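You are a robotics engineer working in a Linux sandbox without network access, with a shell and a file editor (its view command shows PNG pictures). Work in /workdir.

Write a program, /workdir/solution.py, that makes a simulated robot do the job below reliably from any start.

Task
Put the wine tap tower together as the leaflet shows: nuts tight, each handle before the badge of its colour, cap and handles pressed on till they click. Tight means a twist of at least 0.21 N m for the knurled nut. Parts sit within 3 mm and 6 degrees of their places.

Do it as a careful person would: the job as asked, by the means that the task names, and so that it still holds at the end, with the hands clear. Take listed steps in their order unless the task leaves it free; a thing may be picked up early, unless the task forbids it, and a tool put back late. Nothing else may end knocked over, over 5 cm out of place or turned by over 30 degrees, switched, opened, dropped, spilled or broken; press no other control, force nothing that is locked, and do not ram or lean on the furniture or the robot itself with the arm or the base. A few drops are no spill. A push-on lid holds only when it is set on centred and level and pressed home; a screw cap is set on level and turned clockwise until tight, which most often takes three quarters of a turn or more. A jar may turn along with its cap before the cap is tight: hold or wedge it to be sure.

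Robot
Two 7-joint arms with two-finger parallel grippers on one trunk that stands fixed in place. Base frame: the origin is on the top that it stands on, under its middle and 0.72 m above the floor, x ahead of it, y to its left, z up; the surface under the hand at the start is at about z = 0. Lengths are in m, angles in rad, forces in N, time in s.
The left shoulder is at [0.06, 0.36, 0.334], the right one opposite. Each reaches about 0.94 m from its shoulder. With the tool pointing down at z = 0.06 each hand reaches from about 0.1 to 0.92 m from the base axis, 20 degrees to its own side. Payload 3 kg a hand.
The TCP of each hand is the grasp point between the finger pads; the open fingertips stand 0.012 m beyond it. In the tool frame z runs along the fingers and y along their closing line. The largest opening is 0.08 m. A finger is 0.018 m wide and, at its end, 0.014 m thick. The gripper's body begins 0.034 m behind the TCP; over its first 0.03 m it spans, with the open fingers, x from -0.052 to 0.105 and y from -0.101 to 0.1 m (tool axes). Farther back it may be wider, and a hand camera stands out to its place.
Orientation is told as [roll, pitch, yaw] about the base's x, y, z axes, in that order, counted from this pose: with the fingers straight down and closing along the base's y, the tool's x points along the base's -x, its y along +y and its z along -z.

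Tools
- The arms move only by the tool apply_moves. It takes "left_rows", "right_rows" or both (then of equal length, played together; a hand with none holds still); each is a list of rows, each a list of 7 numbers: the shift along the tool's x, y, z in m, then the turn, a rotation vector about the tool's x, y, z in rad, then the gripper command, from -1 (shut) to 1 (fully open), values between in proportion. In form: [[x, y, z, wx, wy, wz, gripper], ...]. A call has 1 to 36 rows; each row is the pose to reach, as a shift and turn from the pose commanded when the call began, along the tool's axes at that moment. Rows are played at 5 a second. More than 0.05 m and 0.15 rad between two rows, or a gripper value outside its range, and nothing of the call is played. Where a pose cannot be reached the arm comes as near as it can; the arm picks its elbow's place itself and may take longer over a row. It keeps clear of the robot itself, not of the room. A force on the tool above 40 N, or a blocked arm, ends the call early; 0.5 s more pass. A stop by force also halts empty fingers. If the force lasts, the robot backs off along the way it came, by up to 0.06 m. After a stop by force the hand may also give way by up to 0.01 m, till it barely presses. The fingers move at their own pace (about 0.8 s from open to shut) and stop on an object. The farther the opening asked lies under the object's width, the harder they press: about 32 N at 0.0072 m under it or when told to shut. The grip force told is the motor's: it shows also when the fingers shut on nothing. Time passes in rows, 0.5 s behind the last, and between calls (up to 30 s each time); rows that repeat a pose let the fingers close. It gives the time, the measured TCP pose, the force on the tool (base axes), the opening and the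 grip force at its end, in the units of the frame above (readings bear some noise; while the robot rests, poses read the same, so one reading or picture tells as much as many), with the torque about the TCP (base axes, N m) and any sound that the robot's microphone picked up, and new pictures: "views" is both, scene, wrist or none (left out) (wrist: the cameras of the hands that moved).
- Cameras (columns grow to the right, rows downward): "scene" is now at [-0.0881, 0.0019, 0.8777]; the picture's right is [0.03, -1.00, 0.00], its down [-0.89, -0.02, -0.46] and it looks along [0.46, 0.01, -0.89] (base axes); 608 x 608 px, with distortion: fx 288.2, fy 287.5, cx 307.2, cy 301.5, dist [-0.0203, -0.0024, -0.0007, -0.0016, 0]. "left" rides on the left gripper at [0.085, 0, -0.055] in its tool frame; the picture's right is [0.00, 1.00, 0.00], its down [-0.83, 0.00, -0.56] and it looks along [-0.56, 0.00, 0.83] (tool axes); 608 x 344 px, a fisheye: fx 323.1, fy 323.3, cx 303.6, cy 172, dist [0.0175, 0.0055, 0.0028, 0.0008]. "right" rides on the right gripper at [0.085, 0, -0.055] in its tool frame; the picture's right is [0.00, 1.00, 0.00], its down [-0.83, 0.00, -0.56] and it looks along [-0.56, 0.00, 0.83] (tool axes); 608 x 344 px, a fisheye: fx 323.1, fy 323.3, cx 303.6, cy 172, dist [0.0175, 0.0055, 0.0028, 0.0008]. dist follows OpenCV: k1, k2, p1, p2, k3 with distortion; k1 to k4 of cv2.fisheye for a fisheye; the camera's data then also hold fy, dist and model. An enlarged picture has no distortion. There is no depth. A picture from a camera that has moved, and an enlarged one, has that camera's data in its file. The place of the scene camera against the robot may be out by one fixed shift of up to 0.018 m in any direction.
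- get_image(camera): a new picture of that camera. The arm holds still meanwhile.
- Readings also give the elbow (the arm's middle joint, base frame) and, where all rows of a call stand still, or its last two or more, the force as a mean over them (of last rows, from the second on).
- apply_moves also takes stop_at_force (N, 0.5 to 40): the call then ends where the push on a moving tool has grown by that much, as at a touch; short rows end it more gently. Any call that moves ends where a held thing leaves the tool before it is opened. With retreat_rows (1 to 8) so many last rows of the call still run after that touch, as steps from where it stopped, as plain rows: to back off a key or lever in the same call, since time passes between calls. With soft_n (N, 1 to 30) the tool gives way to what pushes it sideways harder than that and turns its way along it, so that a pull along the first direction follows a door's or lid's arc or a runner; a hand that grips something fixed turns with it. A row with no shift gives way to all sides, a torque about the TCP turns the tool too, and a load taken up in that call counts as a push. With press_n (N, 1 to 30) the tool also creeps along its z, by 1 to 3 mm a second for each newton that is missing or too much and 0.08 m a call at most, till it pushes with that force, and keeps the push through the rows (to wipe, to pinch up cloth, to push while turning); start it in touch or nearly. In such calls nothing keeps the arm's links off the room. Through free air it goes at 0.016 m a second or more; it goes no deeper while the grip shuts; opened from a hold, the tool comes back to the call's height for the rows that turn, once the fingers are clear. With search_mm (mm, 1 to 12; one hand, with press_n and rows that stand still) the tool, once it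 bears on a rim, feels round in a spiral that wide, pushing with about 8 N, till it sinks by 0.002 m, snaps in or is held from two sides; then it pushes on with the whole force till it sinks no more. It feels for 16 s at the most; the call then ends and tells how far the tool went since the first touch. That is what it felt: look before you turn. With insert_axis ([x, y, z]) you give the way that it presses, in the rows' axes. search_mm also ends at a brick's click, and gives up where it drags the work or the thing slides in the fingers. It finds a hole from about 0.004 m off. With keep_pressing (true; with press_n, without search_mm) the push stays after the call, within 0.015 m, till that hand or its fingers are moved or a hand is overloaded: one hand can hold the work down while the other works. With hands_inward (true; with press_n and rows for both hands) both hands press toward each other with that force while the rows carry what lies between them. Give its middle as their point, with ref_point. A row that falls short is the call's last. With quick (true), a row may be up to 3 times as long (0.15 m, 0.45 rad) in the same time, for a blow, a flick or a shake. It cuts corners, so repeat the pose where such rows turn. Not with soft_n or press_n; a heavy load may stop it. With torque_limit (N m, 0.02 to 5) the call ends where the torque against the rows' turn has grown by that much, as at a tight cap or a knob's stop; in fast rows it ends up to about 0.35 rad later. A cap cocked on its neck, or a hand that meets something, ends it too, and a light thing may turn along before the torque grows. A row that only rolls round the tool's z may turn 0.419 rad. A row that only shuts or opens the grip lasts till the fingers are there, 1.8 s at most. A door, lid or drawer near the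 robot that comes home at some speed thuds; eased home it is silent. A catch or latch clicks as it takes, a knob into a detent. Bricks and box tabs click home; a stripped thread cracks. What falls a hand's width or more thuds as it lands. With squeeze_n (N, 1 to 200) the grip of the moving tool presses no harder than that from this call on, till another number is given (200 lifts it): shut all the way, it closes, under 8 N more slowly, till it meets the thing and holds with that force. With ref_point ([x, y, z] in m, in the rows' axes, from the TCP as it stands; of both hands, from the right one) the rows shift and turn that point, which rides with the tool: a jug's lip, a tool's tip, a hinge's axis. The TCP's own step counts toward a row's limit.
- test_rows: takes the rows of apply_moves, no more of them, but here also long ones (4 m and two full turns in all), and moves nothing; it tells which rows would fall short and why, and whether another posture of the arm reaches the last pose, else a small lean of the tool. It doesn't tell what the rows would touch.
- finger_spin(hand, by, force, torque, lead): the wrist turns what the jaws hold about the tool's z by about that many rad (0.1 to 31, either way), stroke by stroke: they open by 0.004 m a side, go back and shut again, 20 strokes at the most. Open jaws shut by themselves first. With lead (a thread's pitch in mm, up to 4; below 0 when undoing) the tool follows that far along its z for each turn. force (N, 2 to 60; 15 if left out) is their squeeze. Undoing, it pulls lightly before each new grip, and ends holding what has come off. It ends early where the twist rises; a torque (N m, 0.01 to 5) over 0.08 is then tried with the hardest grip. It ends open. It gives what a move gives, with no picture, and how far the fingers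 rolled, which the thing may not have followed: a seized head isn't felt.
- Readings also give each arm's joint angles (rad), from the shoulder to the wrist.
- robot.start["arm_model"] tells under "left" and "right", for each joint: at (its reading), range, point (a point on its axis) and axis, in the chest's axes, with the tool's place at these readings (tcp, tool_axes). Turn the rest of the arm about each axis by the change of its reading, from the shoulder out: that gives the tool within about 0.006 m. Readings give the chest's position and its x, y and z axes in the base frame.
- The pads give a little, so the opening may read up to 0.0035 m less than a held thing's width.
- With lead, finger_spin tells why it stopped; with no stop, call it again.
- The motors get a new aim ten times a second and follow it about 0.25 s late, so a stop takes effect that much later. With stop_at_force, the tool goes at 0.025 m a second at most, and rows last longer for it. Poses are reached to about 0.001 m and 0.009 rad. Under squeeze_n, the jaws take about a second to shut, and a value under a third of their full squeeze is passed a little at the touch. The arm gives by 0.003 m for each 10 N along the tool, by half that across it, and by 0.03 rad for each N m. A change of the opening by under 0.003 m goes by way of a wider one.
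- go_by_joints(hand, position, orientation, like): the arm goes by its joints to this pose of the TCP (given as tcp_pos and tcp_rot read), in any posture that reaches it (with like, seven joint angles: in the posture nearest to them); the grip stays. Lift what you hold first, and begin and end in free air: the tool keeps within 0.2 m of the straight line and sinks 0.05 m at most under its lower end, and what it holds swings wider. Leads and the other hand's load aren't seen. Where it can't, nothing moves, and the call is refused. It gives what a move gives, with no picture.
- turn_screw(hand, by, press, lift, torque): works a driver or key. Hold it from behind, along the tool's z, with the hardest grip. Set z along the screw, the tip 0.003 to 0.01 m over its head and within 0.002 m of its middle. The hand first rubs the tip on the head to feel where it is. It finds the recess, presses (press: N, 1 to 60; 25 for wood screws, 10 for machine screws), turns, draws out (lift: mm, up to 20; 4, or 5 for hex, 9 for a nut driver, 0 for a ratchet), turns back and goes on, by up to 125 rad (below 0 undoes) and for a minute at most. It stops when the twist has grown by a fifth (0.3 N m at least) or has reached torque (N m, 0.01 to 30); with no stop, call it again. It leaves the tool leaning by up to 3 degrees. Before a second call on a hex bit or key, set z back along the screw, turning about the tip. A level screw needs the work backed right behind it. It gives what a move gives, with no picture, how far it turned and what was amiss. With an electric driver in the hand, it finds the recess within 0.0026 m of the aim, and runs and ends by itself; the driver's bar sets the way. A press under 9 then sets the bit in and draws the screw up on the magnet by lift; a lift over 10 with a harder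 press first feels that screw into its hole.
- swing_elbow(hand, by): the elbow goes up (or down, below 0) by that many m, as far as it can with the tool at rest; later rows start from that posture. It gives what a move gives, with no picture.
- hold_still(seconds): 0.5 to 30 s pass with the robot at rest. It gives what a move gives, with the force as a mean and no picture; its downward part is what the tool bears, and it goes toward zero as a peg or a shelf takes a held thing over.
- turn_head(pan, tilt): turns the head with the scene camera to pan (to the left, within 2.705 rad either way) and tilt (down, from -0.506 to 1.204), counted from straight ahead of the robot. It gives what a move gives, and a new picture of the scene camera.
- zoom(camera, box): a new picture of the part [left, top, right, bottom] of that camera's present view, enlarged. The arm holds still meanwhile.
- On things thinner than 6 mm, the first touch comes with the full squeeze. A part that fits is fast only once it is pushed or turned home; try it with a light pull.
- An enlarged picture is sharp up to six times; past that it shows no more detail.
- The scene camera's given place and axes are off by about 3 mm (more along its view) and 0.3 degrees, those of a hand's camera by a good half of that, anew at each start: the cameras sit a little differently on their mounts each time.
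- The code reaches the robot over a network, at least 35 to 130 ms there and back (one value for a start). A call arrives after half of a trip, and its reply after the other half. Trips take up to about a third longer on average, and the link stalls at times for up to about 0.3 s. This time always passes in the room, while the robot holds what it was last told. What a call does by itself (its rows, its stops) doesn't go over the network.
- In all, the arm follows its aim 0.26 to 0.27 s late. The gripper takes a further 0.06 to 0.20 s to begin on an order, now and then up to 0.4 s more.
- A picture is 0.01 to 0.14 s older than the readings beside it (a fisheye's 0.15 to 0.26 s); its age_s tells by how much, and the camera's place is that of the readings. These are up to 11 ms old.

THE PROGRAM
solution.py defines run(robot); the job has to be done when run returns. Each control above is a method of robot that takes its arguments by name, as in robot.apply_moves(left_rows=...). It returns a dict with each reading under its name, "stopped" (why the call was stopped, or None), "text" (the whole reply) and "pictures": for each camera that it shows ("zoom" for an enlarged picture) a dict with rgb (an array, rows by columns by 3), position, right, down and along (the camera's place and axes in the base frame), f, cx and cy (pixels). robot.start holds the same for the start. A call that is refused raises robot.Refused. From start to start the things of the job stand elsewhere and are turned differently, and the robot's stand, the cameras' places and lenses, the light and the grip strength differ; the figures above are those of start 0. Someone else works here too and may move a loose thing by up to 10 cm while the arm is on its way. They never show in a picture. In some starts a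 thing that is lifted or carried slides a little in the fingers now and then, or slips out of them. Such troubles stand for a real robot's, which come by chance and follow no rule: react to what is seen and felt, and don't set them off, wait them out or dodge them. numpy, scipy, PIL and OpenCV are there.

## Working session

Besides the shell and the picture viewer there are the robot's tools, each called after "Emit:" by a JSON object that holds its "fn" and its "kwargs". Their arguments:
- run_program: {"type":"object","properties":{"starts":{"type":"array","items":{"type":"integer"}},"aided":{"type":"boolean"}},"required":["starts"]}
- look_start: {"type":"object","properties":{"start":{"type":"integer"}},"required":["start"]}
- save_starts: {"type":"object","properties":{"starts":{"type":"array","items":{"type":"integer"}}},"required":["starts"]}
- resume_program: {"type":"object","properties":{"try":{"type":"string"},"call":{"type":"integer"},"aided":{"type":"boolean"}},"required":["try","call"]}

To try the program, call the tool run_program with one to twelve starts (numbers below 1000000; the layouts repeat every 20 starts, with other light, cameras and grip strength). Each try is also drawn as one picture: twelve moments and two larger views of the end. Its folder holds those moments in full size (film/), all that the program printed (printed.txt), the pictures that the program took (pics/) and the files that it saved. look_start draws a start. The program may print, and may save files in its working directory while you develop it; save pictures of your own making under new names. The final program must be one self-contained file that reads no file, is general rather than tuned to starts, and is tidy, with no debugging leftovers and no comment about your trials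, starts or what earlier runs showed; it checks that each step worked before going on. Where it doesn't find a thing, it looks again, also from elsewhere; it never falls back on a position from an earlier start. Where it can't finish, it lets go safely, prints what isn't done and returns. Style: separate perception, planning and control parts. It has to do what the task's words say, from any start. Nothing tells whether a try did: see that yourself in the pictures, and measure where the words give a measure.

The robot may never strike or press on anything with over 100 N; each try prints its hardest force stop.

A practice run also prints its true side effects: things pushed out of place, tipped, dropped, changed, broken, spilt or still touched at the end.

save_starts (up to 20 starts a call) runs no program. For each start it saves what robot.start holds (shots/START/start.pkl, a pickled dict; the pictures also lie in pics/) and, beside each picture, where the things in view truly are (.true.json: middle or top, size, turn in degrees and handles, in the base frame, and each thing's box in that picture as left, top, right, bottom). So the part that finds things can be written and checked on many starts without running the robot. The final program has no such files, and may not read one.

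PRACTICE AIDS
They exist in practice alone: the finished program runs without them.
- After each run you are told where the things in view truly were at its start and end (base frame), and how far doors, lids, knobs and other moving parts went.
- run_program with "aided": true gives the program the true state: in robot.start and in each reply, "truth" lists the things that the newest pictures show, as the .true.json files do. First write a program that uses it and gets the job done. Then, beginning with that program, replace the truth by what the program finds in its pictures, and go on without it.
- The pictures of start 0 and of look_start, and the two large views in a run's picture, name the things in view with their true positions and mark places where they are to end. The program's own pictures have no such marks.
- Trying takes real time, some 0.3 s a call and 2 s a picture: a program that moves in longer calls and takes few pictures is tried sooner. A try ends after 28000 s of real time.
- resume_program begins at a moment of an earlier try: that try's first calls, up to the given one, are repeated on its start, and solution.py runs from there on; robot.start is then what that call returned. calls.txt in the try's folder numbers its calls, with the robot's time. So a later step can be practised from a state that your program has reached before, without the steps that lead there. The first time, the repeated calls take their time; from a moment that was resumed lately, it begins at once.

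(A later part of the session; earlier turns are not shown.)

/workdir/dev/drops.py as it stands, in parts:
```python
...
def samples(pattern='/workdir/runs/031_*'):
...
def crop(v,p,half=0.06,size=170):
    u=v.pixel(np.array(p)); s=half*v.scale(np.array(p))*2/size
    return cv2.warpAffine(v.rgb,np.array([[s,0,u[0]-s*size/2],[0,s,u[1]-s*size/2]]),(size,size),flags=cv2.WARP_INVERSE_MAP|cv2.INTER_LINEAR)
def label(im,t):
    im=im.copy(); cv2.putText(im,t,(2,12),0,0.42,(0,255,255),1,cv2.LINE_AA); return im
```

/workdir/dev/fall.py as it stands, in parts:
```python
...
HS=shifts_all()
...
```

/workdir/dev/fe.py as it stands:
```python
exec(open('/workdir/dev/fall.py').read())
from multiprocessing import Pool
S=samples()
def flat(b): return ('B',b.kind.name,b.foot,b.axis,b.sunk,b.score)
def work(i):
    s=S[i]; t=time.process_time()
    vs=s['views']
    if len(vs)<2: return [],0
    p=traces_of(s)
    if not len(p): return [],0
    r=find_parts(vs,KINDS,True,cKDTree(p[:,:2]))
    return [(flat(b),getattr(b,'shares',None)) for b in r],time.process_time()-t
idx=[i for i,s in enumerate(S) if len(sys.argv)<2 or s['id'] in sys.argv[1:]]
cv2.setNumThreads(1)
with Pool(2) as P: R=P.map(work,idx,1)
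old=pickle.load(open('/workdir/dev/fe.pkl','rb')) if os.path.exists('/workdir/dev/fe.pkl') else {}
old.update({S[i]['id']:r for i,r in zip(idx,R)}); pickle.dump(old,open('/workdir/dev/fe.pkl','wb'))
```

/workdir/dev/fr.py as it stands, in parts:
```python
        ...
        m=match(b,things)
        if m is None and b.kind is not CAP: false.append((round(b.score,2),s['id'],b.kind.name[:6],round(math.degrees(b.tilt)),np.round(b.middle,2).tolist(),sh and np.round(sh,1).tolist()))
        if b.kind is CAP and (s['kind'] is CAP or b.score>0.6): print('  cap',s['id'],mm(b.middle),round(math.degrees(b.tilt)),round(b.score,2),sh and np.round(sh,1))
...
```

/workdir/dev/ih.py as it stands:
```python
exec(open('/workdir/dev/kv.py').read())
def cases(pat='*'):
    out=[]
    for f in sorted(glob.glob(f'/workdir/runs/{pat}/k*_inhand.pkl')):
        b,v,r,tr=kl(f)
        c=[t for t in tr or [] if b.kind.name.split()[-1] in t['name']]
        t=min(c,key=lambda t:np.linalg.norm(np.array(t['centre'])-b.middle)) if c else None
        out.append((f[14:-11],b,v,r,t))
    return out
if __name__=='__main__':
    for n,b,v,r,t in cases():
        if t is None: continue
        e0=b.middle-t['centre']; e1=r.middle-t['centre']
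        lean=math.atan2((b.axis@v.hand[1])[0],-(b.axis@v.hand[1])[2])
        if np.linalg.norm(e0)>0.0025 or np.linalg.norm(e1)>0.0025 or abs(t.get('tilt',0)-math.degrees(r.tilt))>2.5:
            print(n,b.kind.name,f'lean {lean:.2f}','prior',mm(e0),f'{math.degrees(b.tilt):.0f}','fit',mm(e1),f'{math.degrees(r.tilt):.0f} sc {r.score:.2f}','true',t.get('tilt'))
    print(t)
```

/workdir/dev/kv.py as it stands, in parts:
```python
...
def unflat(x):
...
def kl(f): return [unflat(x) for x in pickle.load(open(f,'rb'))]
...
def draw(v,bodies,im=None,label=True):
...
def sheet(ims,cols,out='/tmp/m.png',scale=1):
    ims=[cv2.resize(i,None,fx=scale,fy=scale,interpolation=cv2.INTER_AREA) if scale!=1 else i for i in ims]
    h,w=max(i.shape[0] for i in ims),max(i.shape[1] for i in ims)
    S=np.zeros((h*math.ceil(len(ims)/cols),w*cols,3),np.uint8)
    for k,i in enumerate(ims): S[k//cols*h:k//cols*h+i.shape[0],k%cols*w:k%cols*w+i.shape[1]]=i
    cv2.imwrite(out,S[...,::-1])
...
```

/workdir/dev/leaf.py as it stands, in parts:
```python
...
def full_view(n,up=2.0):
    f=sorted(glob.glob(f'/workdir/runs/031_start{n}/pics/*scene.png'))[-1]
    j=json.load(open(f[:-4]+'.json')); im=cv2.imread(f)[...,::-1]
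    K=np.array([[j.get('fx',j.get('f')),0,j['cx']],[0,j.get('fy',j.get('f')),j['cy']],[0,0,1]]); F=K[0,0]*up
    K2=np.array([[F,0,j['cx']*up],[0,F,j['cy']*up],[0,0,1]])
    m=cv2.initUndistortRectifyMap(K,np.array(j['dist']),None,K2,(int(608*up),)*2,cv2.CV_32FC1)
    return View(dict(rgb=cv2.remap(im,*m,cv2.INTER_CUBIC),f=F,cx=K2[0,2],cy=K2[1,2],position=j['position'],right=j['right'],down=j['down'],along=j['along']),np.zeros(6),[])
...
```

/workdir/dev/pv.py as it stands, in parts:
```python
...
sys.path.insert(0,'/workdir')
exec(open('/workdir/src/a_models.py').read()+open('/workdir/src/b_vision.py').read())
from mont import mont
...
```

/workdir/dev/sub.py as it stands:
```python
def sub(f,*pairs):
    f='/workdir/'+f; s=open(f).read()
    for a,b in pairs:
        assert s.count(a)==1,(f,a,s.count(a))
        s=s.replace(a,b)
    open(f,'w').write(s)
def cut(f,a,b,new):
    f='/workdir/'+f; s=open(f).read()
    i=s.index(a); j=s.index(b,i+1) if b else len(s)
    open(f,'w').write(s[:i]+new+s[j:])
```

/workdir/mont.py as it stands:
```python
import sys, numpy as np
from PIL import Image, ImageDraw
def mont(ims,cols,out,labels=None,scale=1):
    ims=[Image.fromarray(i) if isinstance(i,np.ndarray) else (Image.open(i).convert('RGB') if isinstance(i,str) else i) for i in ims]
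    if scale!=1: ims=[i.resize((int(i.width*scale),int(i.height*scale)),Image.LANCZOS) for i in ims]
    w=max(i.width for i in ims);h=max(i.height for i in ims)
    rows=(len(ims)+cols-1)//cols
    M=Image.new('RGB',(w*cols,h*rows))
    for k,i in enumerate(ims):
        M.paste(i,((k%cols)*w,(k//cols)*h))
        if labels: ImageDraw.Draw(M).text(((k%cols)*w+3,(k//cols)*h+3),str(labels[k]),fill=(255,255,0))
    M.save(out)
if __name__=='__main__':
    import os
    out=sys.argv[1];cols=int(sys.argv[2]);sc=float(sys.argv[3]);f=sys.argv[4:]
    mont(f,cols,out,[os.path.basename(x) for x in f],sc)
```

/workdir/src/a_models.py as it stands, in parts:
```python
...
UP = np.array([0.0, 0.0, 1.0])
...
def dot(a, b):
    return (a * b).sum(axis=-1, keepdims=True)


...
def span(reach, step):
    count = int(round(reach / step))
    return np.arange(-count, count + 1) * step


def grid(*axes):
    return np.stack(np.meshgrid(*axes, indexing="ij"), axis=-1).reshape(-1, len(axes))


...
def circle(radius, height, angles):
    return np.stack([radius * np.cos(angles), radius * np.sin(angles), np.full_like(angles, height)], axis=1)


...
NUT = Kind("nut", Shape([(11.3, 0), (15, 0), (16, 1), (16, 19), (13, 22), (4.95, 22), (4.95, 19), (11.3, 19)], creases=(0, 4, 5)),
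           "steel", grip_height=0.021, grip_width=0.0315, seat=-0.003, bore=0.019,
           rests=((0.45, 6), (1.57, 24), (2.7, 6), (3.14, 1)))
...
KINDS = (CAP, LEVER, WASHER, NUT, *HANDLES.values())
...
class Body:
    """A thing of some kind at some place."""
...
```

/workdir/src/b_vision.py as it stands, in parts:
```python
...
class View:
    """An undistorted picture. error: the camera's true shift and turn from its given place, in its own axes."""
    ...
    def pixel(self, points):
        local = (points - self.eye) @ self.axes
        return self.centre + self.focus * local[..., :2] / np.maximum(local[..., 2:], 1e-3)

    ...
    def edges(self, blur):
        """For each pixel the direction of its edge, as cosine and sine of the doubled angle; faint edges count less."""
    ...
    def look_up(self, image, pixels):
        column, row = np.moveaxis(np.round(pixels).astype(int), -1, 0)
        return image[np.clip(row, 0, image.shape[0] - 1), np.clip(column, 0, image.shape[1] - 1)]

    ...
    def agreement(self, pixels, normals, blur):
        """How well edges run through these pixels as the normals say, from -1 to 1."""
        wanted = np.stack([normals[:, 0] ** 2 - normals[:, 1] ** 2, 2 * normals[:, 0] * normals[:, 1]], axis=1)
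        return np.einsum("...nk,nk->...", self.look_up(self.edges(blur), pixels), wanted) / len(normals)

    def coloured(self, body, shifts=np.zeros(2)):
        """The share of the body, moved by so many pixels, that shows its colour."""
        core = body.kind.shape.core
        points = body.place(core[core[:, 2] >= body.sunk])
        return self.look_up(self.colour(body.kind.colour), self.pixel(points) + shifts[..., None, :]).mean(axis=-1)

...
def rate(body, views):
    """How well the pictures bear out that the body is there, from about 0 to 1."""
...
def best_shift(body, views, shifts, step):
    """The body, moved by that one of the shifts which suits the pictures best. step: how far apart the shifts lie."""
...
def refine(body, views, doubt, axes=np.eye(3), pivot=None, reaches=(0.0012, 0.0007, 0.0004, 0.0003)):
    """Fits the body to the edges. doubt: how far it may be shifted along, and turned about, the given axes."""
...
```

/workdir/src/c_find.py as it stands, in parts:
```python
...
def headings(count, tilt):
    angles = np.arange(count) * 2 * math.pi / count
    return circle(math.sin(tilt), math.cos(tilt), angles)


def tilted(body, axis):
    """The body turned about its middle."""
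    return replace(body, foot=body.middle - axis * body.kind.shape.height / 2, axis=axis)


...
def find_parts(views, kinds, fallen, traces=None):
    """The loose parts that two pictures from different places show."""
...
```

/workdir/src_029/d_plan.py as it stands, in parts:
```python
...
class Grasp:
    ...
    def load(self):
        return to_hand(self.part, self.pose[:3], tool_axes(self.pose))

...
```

View /tmp/m.png

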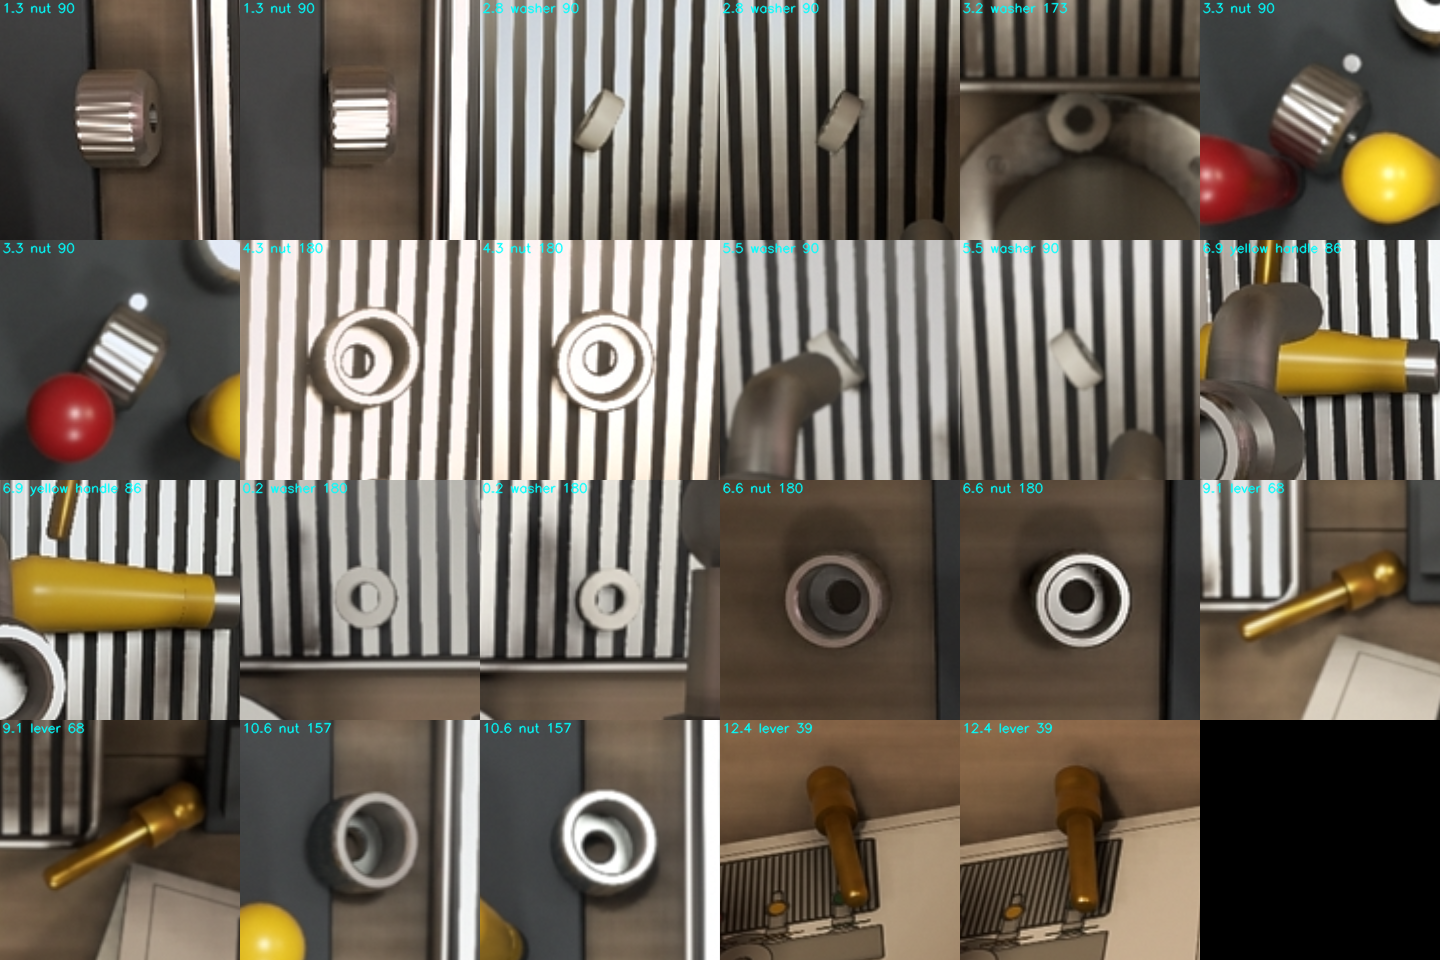

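```bash
cd /workdir && cat dev/ih4.py dev/ag.py | head -80; ls runs | tail -30 | tr '\n' ' '
```

```text
__name__='x'
exec(open('/workdir/dev/ih.py').read())
C=cases()
bias=float(sys.argv[1]); T=0
for n,b,v,r0,t in C:
    if t is None: t=dict(centre=b.middle,tilt=0)
    t0=time.process_time()
    r=find_in_hand(b,v,*v.hand[:2],bias); T+=time.process_time()-t0
    e0=b.middle-t['centre']; e1=r.middle-t['centre']
    if np.linalg.norm(e1)>0.0025 or abs(t.get('tilt',0)-math.degrees(r.tilt))>2.5 or np.linalg.norm(e0)>0.003 or r.score<0.55:
        print(n,b.kind.name,'prior',mm(e0),f'{math.degrees(b.tilt):.0f}','fit',mm(e1),f'{math.degrees(r.tilt):.0f} sc {r.score:.2f}','true',t.get('tilt'))
print(T/len(C))
exec(open('/workdir/dev/kv.py').read())
R={};T=0;k=0
for f in sorted(glob.glob('/workdir/runs/0[23][0-9]*/k*_again.pkl'))[int(sys.argv[1])::2]:
    b,v,r0,tr=kl(f)
    c=[t for t in tr or [] if b.kind.name.split()[-1] in t['name']]
    t=min(c,key=lambda t:np.linalg.norm(np.array(t['centre'])-b.middle)) if c else dict(centre=r0.middle if r0 else b.middle,tilt=0)
    for mode in (0,1):
        b1=b if not mode else tilted(b,UP.copy()).moved(np.array([0.001,-0.001,0.006]))
        if mode and b.kind is not WASHER: continue
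        t0=time.process_time(); r=find_again(b1,v); T+=time.process_time()-t0;k+=1
        if r is None: print(f[14:-10],mode,'None',mm(b.middle-t['centre'])); continue
        e=r.middle-t['centre']; R.setdefault((b.kind.name.split()[-1],mode),[]).append([*e*1000,r.score])
        if np.linalg.norm(e)>0.002 or abs(math.degrees(r.tilt)-t['tilt'])>4: print(f[14:-10],mode,b.kind.name,mm(e),f'{math.degrees(r.tilt):.0f} {r.score:.2f}',t['tilt'],'old',r0 and mm(r0.middle-t['centre']))
for n,v in R.items(): v=np.array(v); print(n,len(v),np.round(v.mean(0),2),np.round(v.std(0),2),v[:,3].min().round(2))
print(T/k)
028_start1 028_start13 028_start2 028_start5 028_start7 029_start1 029_start11 029_start12 029_start14 029_start15 029_start16 029_start19 029_start3 029_start4 029_start6 029_start8 029_start9 030_start1 031_start0 031_start1 031_start10 031_start11 031_start12 031_start2 031_start3 031_start4 031_start5 031_start6 031_start7 031_start9 
```

```bash
cd /workdir && export OMP_NUM_THREADS=1 OPENBLAS_NUM_THREADS=1 && cat > dev/sc.py <<'EOF'
exec(open('/workdir/dev/kv.py').read())
def agreement2(self,pixels,normals,blur):
    weights=dot(normals@np.linalg.inv(normals.T@normals/len(normals)+0.1*np.eye(2)),normals)
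    wanted = weights*np.stack([normals[:, 0] ** 2 - normals[:, 1] ** 2, 2 * normals[:, 0] * normals[:, 1]], axis=1)
    return np.einsum("...nk,nk->...", self.look_up(self.edges(blur), pixels), wanted) / weights.sum()
a1=View.agreement
for tag in('again','inhand','mounted'):
    R={}
    for f in sorted(glob.glob(f'/workdir/runs/029*/k*_{tag}.pkl')):
        b,v,r,tr=kl(f)
        if r is None: continue
        View.agreement=a1; s1=rate(r,[v]); View.agreement=agreement2; s2=rate(r,[v])
        R.setdefault(b.kind.name.split()[-1],[]).append((s1,s2))
    for k,v in R.items(): v=np.array(v); print(tag,k,len(v),'mean',v.mean(0).round(2),'p5',np.percentile(v,5,axis=0).round(2),'min',v.min(0).round(2))
EOF
python3 dev/sc.py
```

```text
again cap 13 mean [0.88 0.88] p5 [0.87 0.87] min [0.87 0.87]
again lever 44 mean [0.9  0.88] p5 [0.84 0.83] min [0.8  0.77]
again washer 46 mean [0.95 0.95] p5 [0.91 0.91] min [0.82 0.82]
again nut 44 mean [0.77 0.77] p5 [0.7 0.7] min [0.58 0.58]
again handle 36 mean [0.91 0.91] p5 [0.87 0.87] min [0.85 0.86]
inhand cap 11 mean [0.7 0.7] p5 [0.67 0.67] min [0.66 0.66]
inhand lever 47 mean [0.69 0.69] p5 [0.63 0.63] min [0.49 0.49]
inhand washer 44 mean [0.66 0.66] p5 [0.55 0.54] min [0.51 0.5 ]
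inhand nut 42 mean [0.69 0.69] p5 [0.59 0.59] min [0.47 0.46]
inhand handle 34 mean [0.72 0.73] p5 [0.65 0.66] min [0.49 0.47]
mounted cap 11 mean [0.83 0.83] p5 [0.82 0.82] min [0.81 0.81]
mounted lever 45 mean [0.86 0.85] p5 [0.83 0.81] min [0.8  0.78]
mounted washer 53 mean [0.54 0.54] p5 [0.42 0.42] min [0.34 0.34]
mounted nut 93 mean [0.54 0.54] p5 [0.43 0.44] min [0.11 0.11]
mounted handle 34 mean [0.79 0.8 ] p5 [0.73 0.73] min [0.72 0.71]
```

```bash
cd /workdir && export OMP_NUM_THREADS=1 OPENBLAS_NUM_THREADS=1 && python3 - <<'EOF'
exec(open('dev/sub.py').read())
cut('src/b_vision.py','        """How well edges run through these pixels','    def coloured','''        """How well edges run through these pixels as the normals say, from -1 to 1.

        Lines in a rare direction count for more, or stripes would pass for any oblong thing.
        """
        weights = dot(normals @ np.linalg.inv(normals.T @ normals / len(normals) + 0.1 * np.eye(2)), normals)
        wanted = weights * np.stack([normals[:, 0] ** 2 - normals[:, 1] ** 2, 2 * normals[:, 0] * normals[:, 1]], axis=1)
        return np.einsum("...nk,nk->...", self.look_up(self.edges(blur), pixels), wanted) / weights.sum()

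''')
sub('dev/fe.py',("find_parts(vs,KINDS,True,","find_parts(vs,[s['kind']],True,"))
sub('dev/fr.py',("round(b.score,2),s['id']","round(float(b.score),2),s['id']"))
EOF
rm dev/fe.pkl; time python3 dev/fe.py && python3 dev/fr.py
```

```text
  cap 0.0 [404.8, -257.8, 38.5] 23 0.99 [1. 1.]
weak 0.2 washer 180 [-0.6, 1.7, 0.9] 0 0.62 [1.  0.9]
weak 0.9 yellow handle 0 [-0.9, 1.2, -2.3] 0 0.65 [0.8 0.6]
  cap 1.0 [402.7, -283.9, 40.2] 0 1.02 [1. 1.]
weak 1.3 nut 90 [-0.5, -0.0, 4.0] -2 0.67 [1. 1.]
weak 2.8 washer 90 [1.1, 0.8, -0.2] -9 0.61 [1. 1.]
weak 3.1 lever 90 [-1.8, -0.5, -0.4] 0 0.62 [0.9 0.9]
MISS 3.2 washer [0.382, 0.044, 0.009] 173 []
weak 3.3 nut 90 [-0.2, 0.5, -1.1] -1 0.62 [0.8 0.8]
MISS 3.5 washer [0.264, 0.303, 0.018] 55 [('washer', [17.9, -11.0, -5.3], 0, np.float64(1.04)), ('washer', [-0.4, 2.0, -8.5], 76, np.float64(0.89))]
MISS 3.6 nut [0.302, -0.192, 0.024] 90 [('nut', [-5.1, -28.0, 0.0], 87, np.float64(0.54))]
weak 3.7 red handle 86 [-1.4, 0.3, 1.0] 0 0.69 [0.5 0.7]
MISS 3.9 yellow handle [0.614, -0.03, 0.011] 87 []
  cap 4.0 [424.0, -302.6, 35.8] 16 0.92 [1. 1.]
  cap 4.0 [406.3, -252.4, 24.2] 136 0.6 [1.  0.9]
MISS 4.3 nut [0.259, -0.057, 0.023] 180 [('nut', [0.5, 1.6, -10.9], 0, np.float64(0.8)), ('nut', [-27.7, 5.3, 1.6], 90, np.float64(0.74)), ('nut', [28.1, 0.4, 13.2], 82, np.float64(0.59))]
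weak 4.6 nut 0 [2.3, -1.5, -3.1] 10 0.94 [0.9 0.9]
  cap 5.0 [412.9, -282.2, 39.8] 0 1.07 [1. 1.]
weak 5.1 lever 90 [0.5, -0.5, -0.2] -1 0.69 [1.  0.9]
MISS 5.5 washer [0.301, 0.158, 0.022] 90 [('washer', [20.9, -1.7, -13.4], 76, np.float64(0.52))]
  cap 6.0 [413.8, -280.2, 39.7] 0 1.07 [1. 1.]
weak 6.3 nut 0 [1.2, -2.6, -2.9] 10 0.9 [0.8 0.8]
weak 6.4 lever 95 [-0.6, -0.5, -1.8] 0 0.69 [0.9 0.6]
MISS 6.9 yellow handle [0.313, -0.019, 0.024] 86 []
  cap 7.0 [411.9, -279.7, 39.5] 0 1.02 [1. 1.]
weak 7.1 lever 90 [0.1, 1.8, 0.7] -1 0.68 [0.9 0.8]
MISS 7.4 lever [0.338, 0.125, 0.02] 90 []
weak 7.9 yellow handle 86 [-1.0, 0.5, 0.4] 0 0.67 [0.5 0.8]
  cap 9.0 [357.7, -272.7, 36.9] 20 0.9 [1. 1.]
  cap 9.0 [401.2, -253.0, 23.2] 137 0.66 [0.8 0.9]
weak 9.3 nut 90 [2.3, -4.6, -1.7] 8 0.76 [0.9 0.8]
MISS 10.3 nut [0.303, -0.277, 0.023] 90 [('nut', [-4.4, 9.7, -4.0], 90, np.float64(0.51))]
weak 10.7 green handle 86 [-0.8, 0.6, 0.3] 2 0.68 [0.6 0.8]
weak 10.8 lever 90 [0.4, 0.6, 0.8] -1 0.7 [0.9 0.9]
  cap 11.0 [422.7, -312.9, 34.8] 13 0.91 [1. 1.]
MISS 11.3 nut [0.188, -0.216, 0.011] 0 []
MISS 11.5 washer [0.542, 0.255, 0.007] 180 []
weak 11.6 nut 0 [1.7, -2.4, -2.1] 9 0.96 [0.9 0.8]
weak 11.7 green handle 87 [0.8, -1.7, -1.2] 3 0.71 [0.9 0.8]
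  cap 12.0 [401.0, -251.6, 35.1] 12 1.03 [1. 1.]
MISS 12.3 nut [0.13, -0.227, 0.011] 0 []
weak 12.6 nut 0 [0.8, -1.6, -1.3] 12 0.95 [0.8 0.7]
weak 12.9 yellow handle 92 [-0.5, 1.2, -0.9] 2 0.53 [0.5 0.8]
74 mean [ 0.     -0.     -0.0002  0.564   0.8425] sd [0.0008 0.0011 0.0012 3.1258 0.1415] cpu 6.900839362324074 18.14283761899999
29 false
   (0.89, '3.5', 'washer', 76, [0.26, 0.31, 0.01], [1.0, 1.0])
   (0.82, '9.4', 'lever', 0, [0.34, 0.43, 0.06], [0.0, 0.9])
   (0.8, '4.3', 'nut', 0, [0.26, -0.06, 0.01], [1.0, 1.0])
   (0.74, '4.3', 'nut', 90, [0.23, -0.05, 0.02], [1.0, 1.0])
   (0.66, '1.3', 'nut', 81, [0.22, -0.14, 0.01], [0.9, 1.0])
   (0.59, '4.3', 'nut', 82, [0.29, -0.06, 0.04], [1.0, 1.0])
   (0.56, '1.8', 'washer', 89, [0.32, 0.29, 0.04], [0.0, 0.0])
   (0.55, '7.3', 'nut', 90, [0.23, -0.23, 0.02], [1.0, 1.0])
   (0.54, '3.6', 'nut', 87, [0.3, -0.22, 0.02], [0.8, 0.8])
   (0.54, '0.2', 'washer', 89, [0.37, 0.11, 0.01], [0.3, 0.5])
   (0.54, '0.2', 'washer', 88, [0.36, 0.13, 0.03], [0.6, 0.6])
   (0.53, '11.2', 'washer', 73, [0.3, 0.34, 0.01], [0.7, 0.7])
   (0.52, '5.5', 'washer', 76, [0.32, 0.16, 0.01], [0.8, 0.6])
   (0.51, '2.2', 'washer', 0, [0.26, 0.4, 0.01], [0.0, 0.0])
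real	6m21.917s
user	12m19.389s
sys	0m7.512s
```

```bash
cd /workdir && cat > dev/fv.py <<'EOF'
exec(open('/workdir/dev/fall.py').read())
S={s['id']:s for s in samples()}; ims=[]; R=pickle.load(open('/workdir/dev/fe.pkl','rb'))
for i in sys.argv[1:]:
    s=S[i]; t=s['truth']
    for v in s['views']:
        v.rgb=draw(v,[unflat(b) for b,_ in R[i][0]],label=False)
        ims.append(label(crop(v,t['centre'],0.05,220),f"{i} {s['kind'].name} {t['tilt']}"))
sheet(ims,6)
EOF
python3 dev/fv.py 3.5 3.6 3.9 4.3 7.4 10.3 11.3 11.5 12.3 12.9 3.1 0.9 4.6 3.7 9.3
```

```text
(no output)
```

View /tmp/m.png

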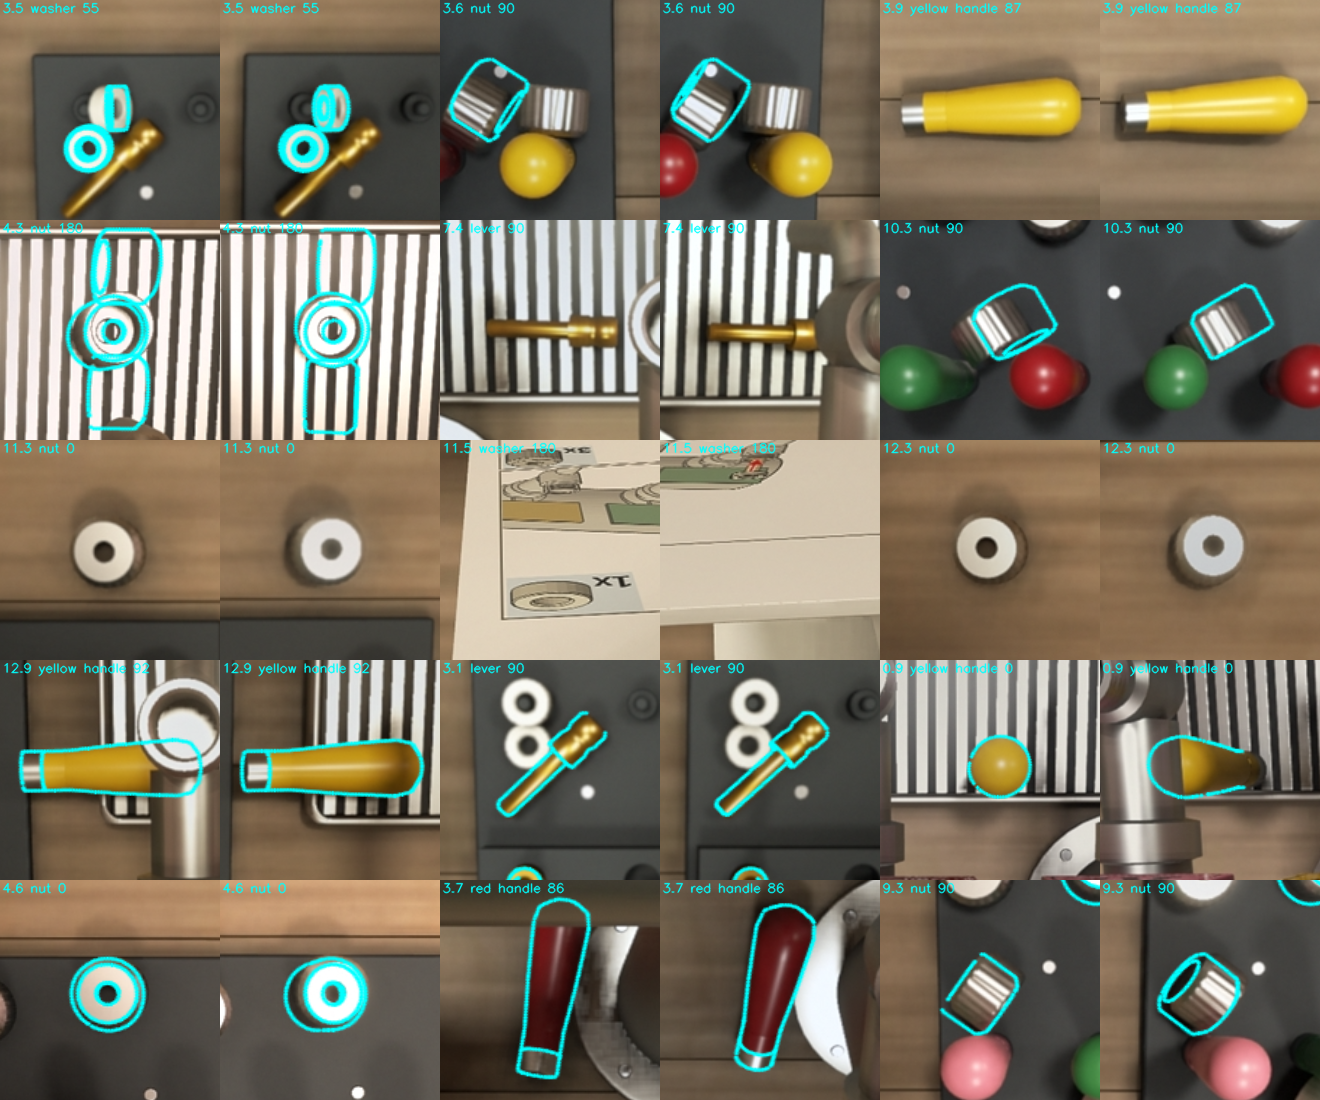

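```bash
cd /workdir && export OMP_NUM_THREADS=1 OPENBLAS_NUM_THREADS=1 && cat > dev/nt.py <<'EOF'
exec(open('/workdir/dev/fall.py').read())
S=samples(); ims=[]
for s in S:
    t=s['truth']
    if s['kind'] is NUT and t and t['tilt']>30 and 0<t['centre'][2]<0.1:
        vs=s['views']; b=Body(NUT,np.array(t['centre'])-0.011*UP)
        c=[best_shift(tilted(b,a),vs,grid(span(.002,.0005),span(.002,.0005),span(.002,.001)),0.0005) for a in headings(72,math.radians(t['tilt']))]
        r=max(c,key=lambda x:x.score); r=refine(r,vs,[.001]*3+[.03]*3)
        print(s['id'],t['tilt'],t['yaw'],round(math.degrees(math.atan2(r.axis[1],r.axis[0]))),mm(r.middle-t['centre']),round(r.score,2),[round(float(rate(r,[v])),2) for v in vs])
        for v in vs:
            ims.append(label(crop(v,t['centre'],0.028,220),s['id'])); v.rgb=draw(v,[r],label=False)
        ims.append(crop(v,t['centre'],0.028,220))
sheet(ims,6)
EOF
python3 dev/nt.py
```

```text
1.3 90 1.0 -85 [-0.3, -0.2, 0.6] 0.55 [0.65, 0.45]
3.3 90 -31.0 59 [-0.3, 0.5, -1.3] 0.59 [0.63, 0.54]
3.6 90 -95.0 175 [-0.1, 1.0, 0.5] 0.67 [0.76, 0.58]
3.8 180 101.0 103 [-0.2, 1.3, 1.4] 0.83 [0.77, 0.9]
4.3 180 -69.0 -73 [1.0, 0.1, -0.4] 0.55 [0.54, 0.56]
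6.6 180 142.0 -15 [-1.3, -0.5, -1.7] 0.76 [0.75, 0.78]
9.3 90 -36.0 -127 [0.5, -1.4, 0.4] 0.69 [0.73, 0.64]
9.6 90 -71.0 20 [-0.3, -1.3, -2.0] 0.69 [0.73, 0.65]
10.3 90 121.0 -147 [1.2, 0.4, -0.9] 0.47 [0.54, 0.4]
10.6 157 74.0 -83 [0.5, 0.1, -1.7] 0.74 [0.72, 0.75]
```

View /tmp/m.png

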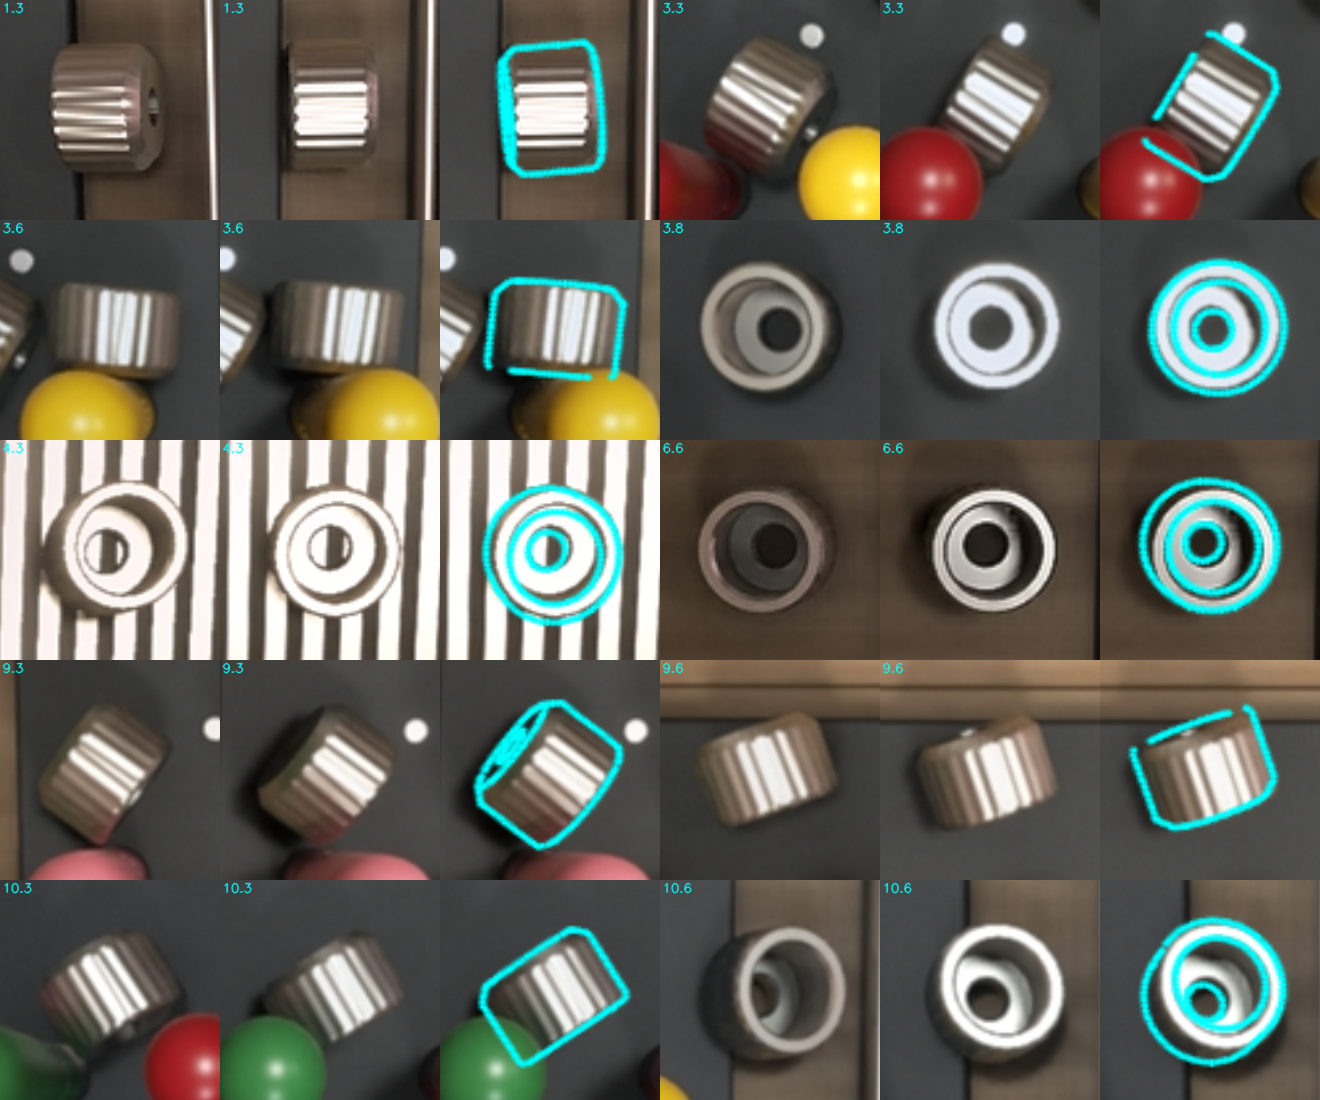

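```bash
cd /workdir && cat > /tmp/v.py <<'EOF'
exec(open('/workdir/dev/fall.py').read())
ims=[]
for n in (3,11):
    v=full_view(n,1.3); v.eye=v.eye+HS[n]; im=v.rgb.copy()
    for x,y in grid(np.arange(0,0.81,.1),np.arange(-.6,.61,.1)):
        u=v.pixel(np.array([x,y,0.])); cv2.circle(im,tuple(int(a) for a in u),2,(0,255,255) if abs(y)>.01 and abs(x-.4)>.01 else (255,0,0),-1)
    ims.append(im[100:720,60:740])
sheet(ims,2)
EOF
python3 /tmp/v.py; grep -h "mounted washer" runs/029*/printed.txt | sed 's/.*sc \([0-9.]*\).*/\1/' | sort | tr '\n' ' '; echo;  grep -h "mounted nut" runs/029*/printed.txt | sed 's/.*sc \([0-9.]*\).*/\1/' | sort | head -30 | tr '\n' ' '
```

```text
0.50 0.52 0.53 0.62 0.65 0.65 0.70 0.70 0.70 0.70 0.71 0.71 0.71 0.72 0.72 0.73 0.75 0.75 0.75 0.75 0.76 0.76 0.76 0.76 0.76 0.76 0.76 0.77 0.77 0.78 0.78 0.78 0.78 0.78 0.78 0.78 0.78 0.79 0.79 0.79 0.80 0.81 0.81 0.81 0.81 0.81 0.81 0.82 0.83 0.83 0.84 0.84 0.84 
0.12 0.14 0.20 0.23 0.59 0.60 0.60 0.61 0.61 0.62 0.63 0.63 0.64 0.65 0.65 0.65 0.66 0.66 0.66 0.66 0.66 0.67 0.67 0.67 0.68 0.68 0.68 0.68 0.69 0.69 
```

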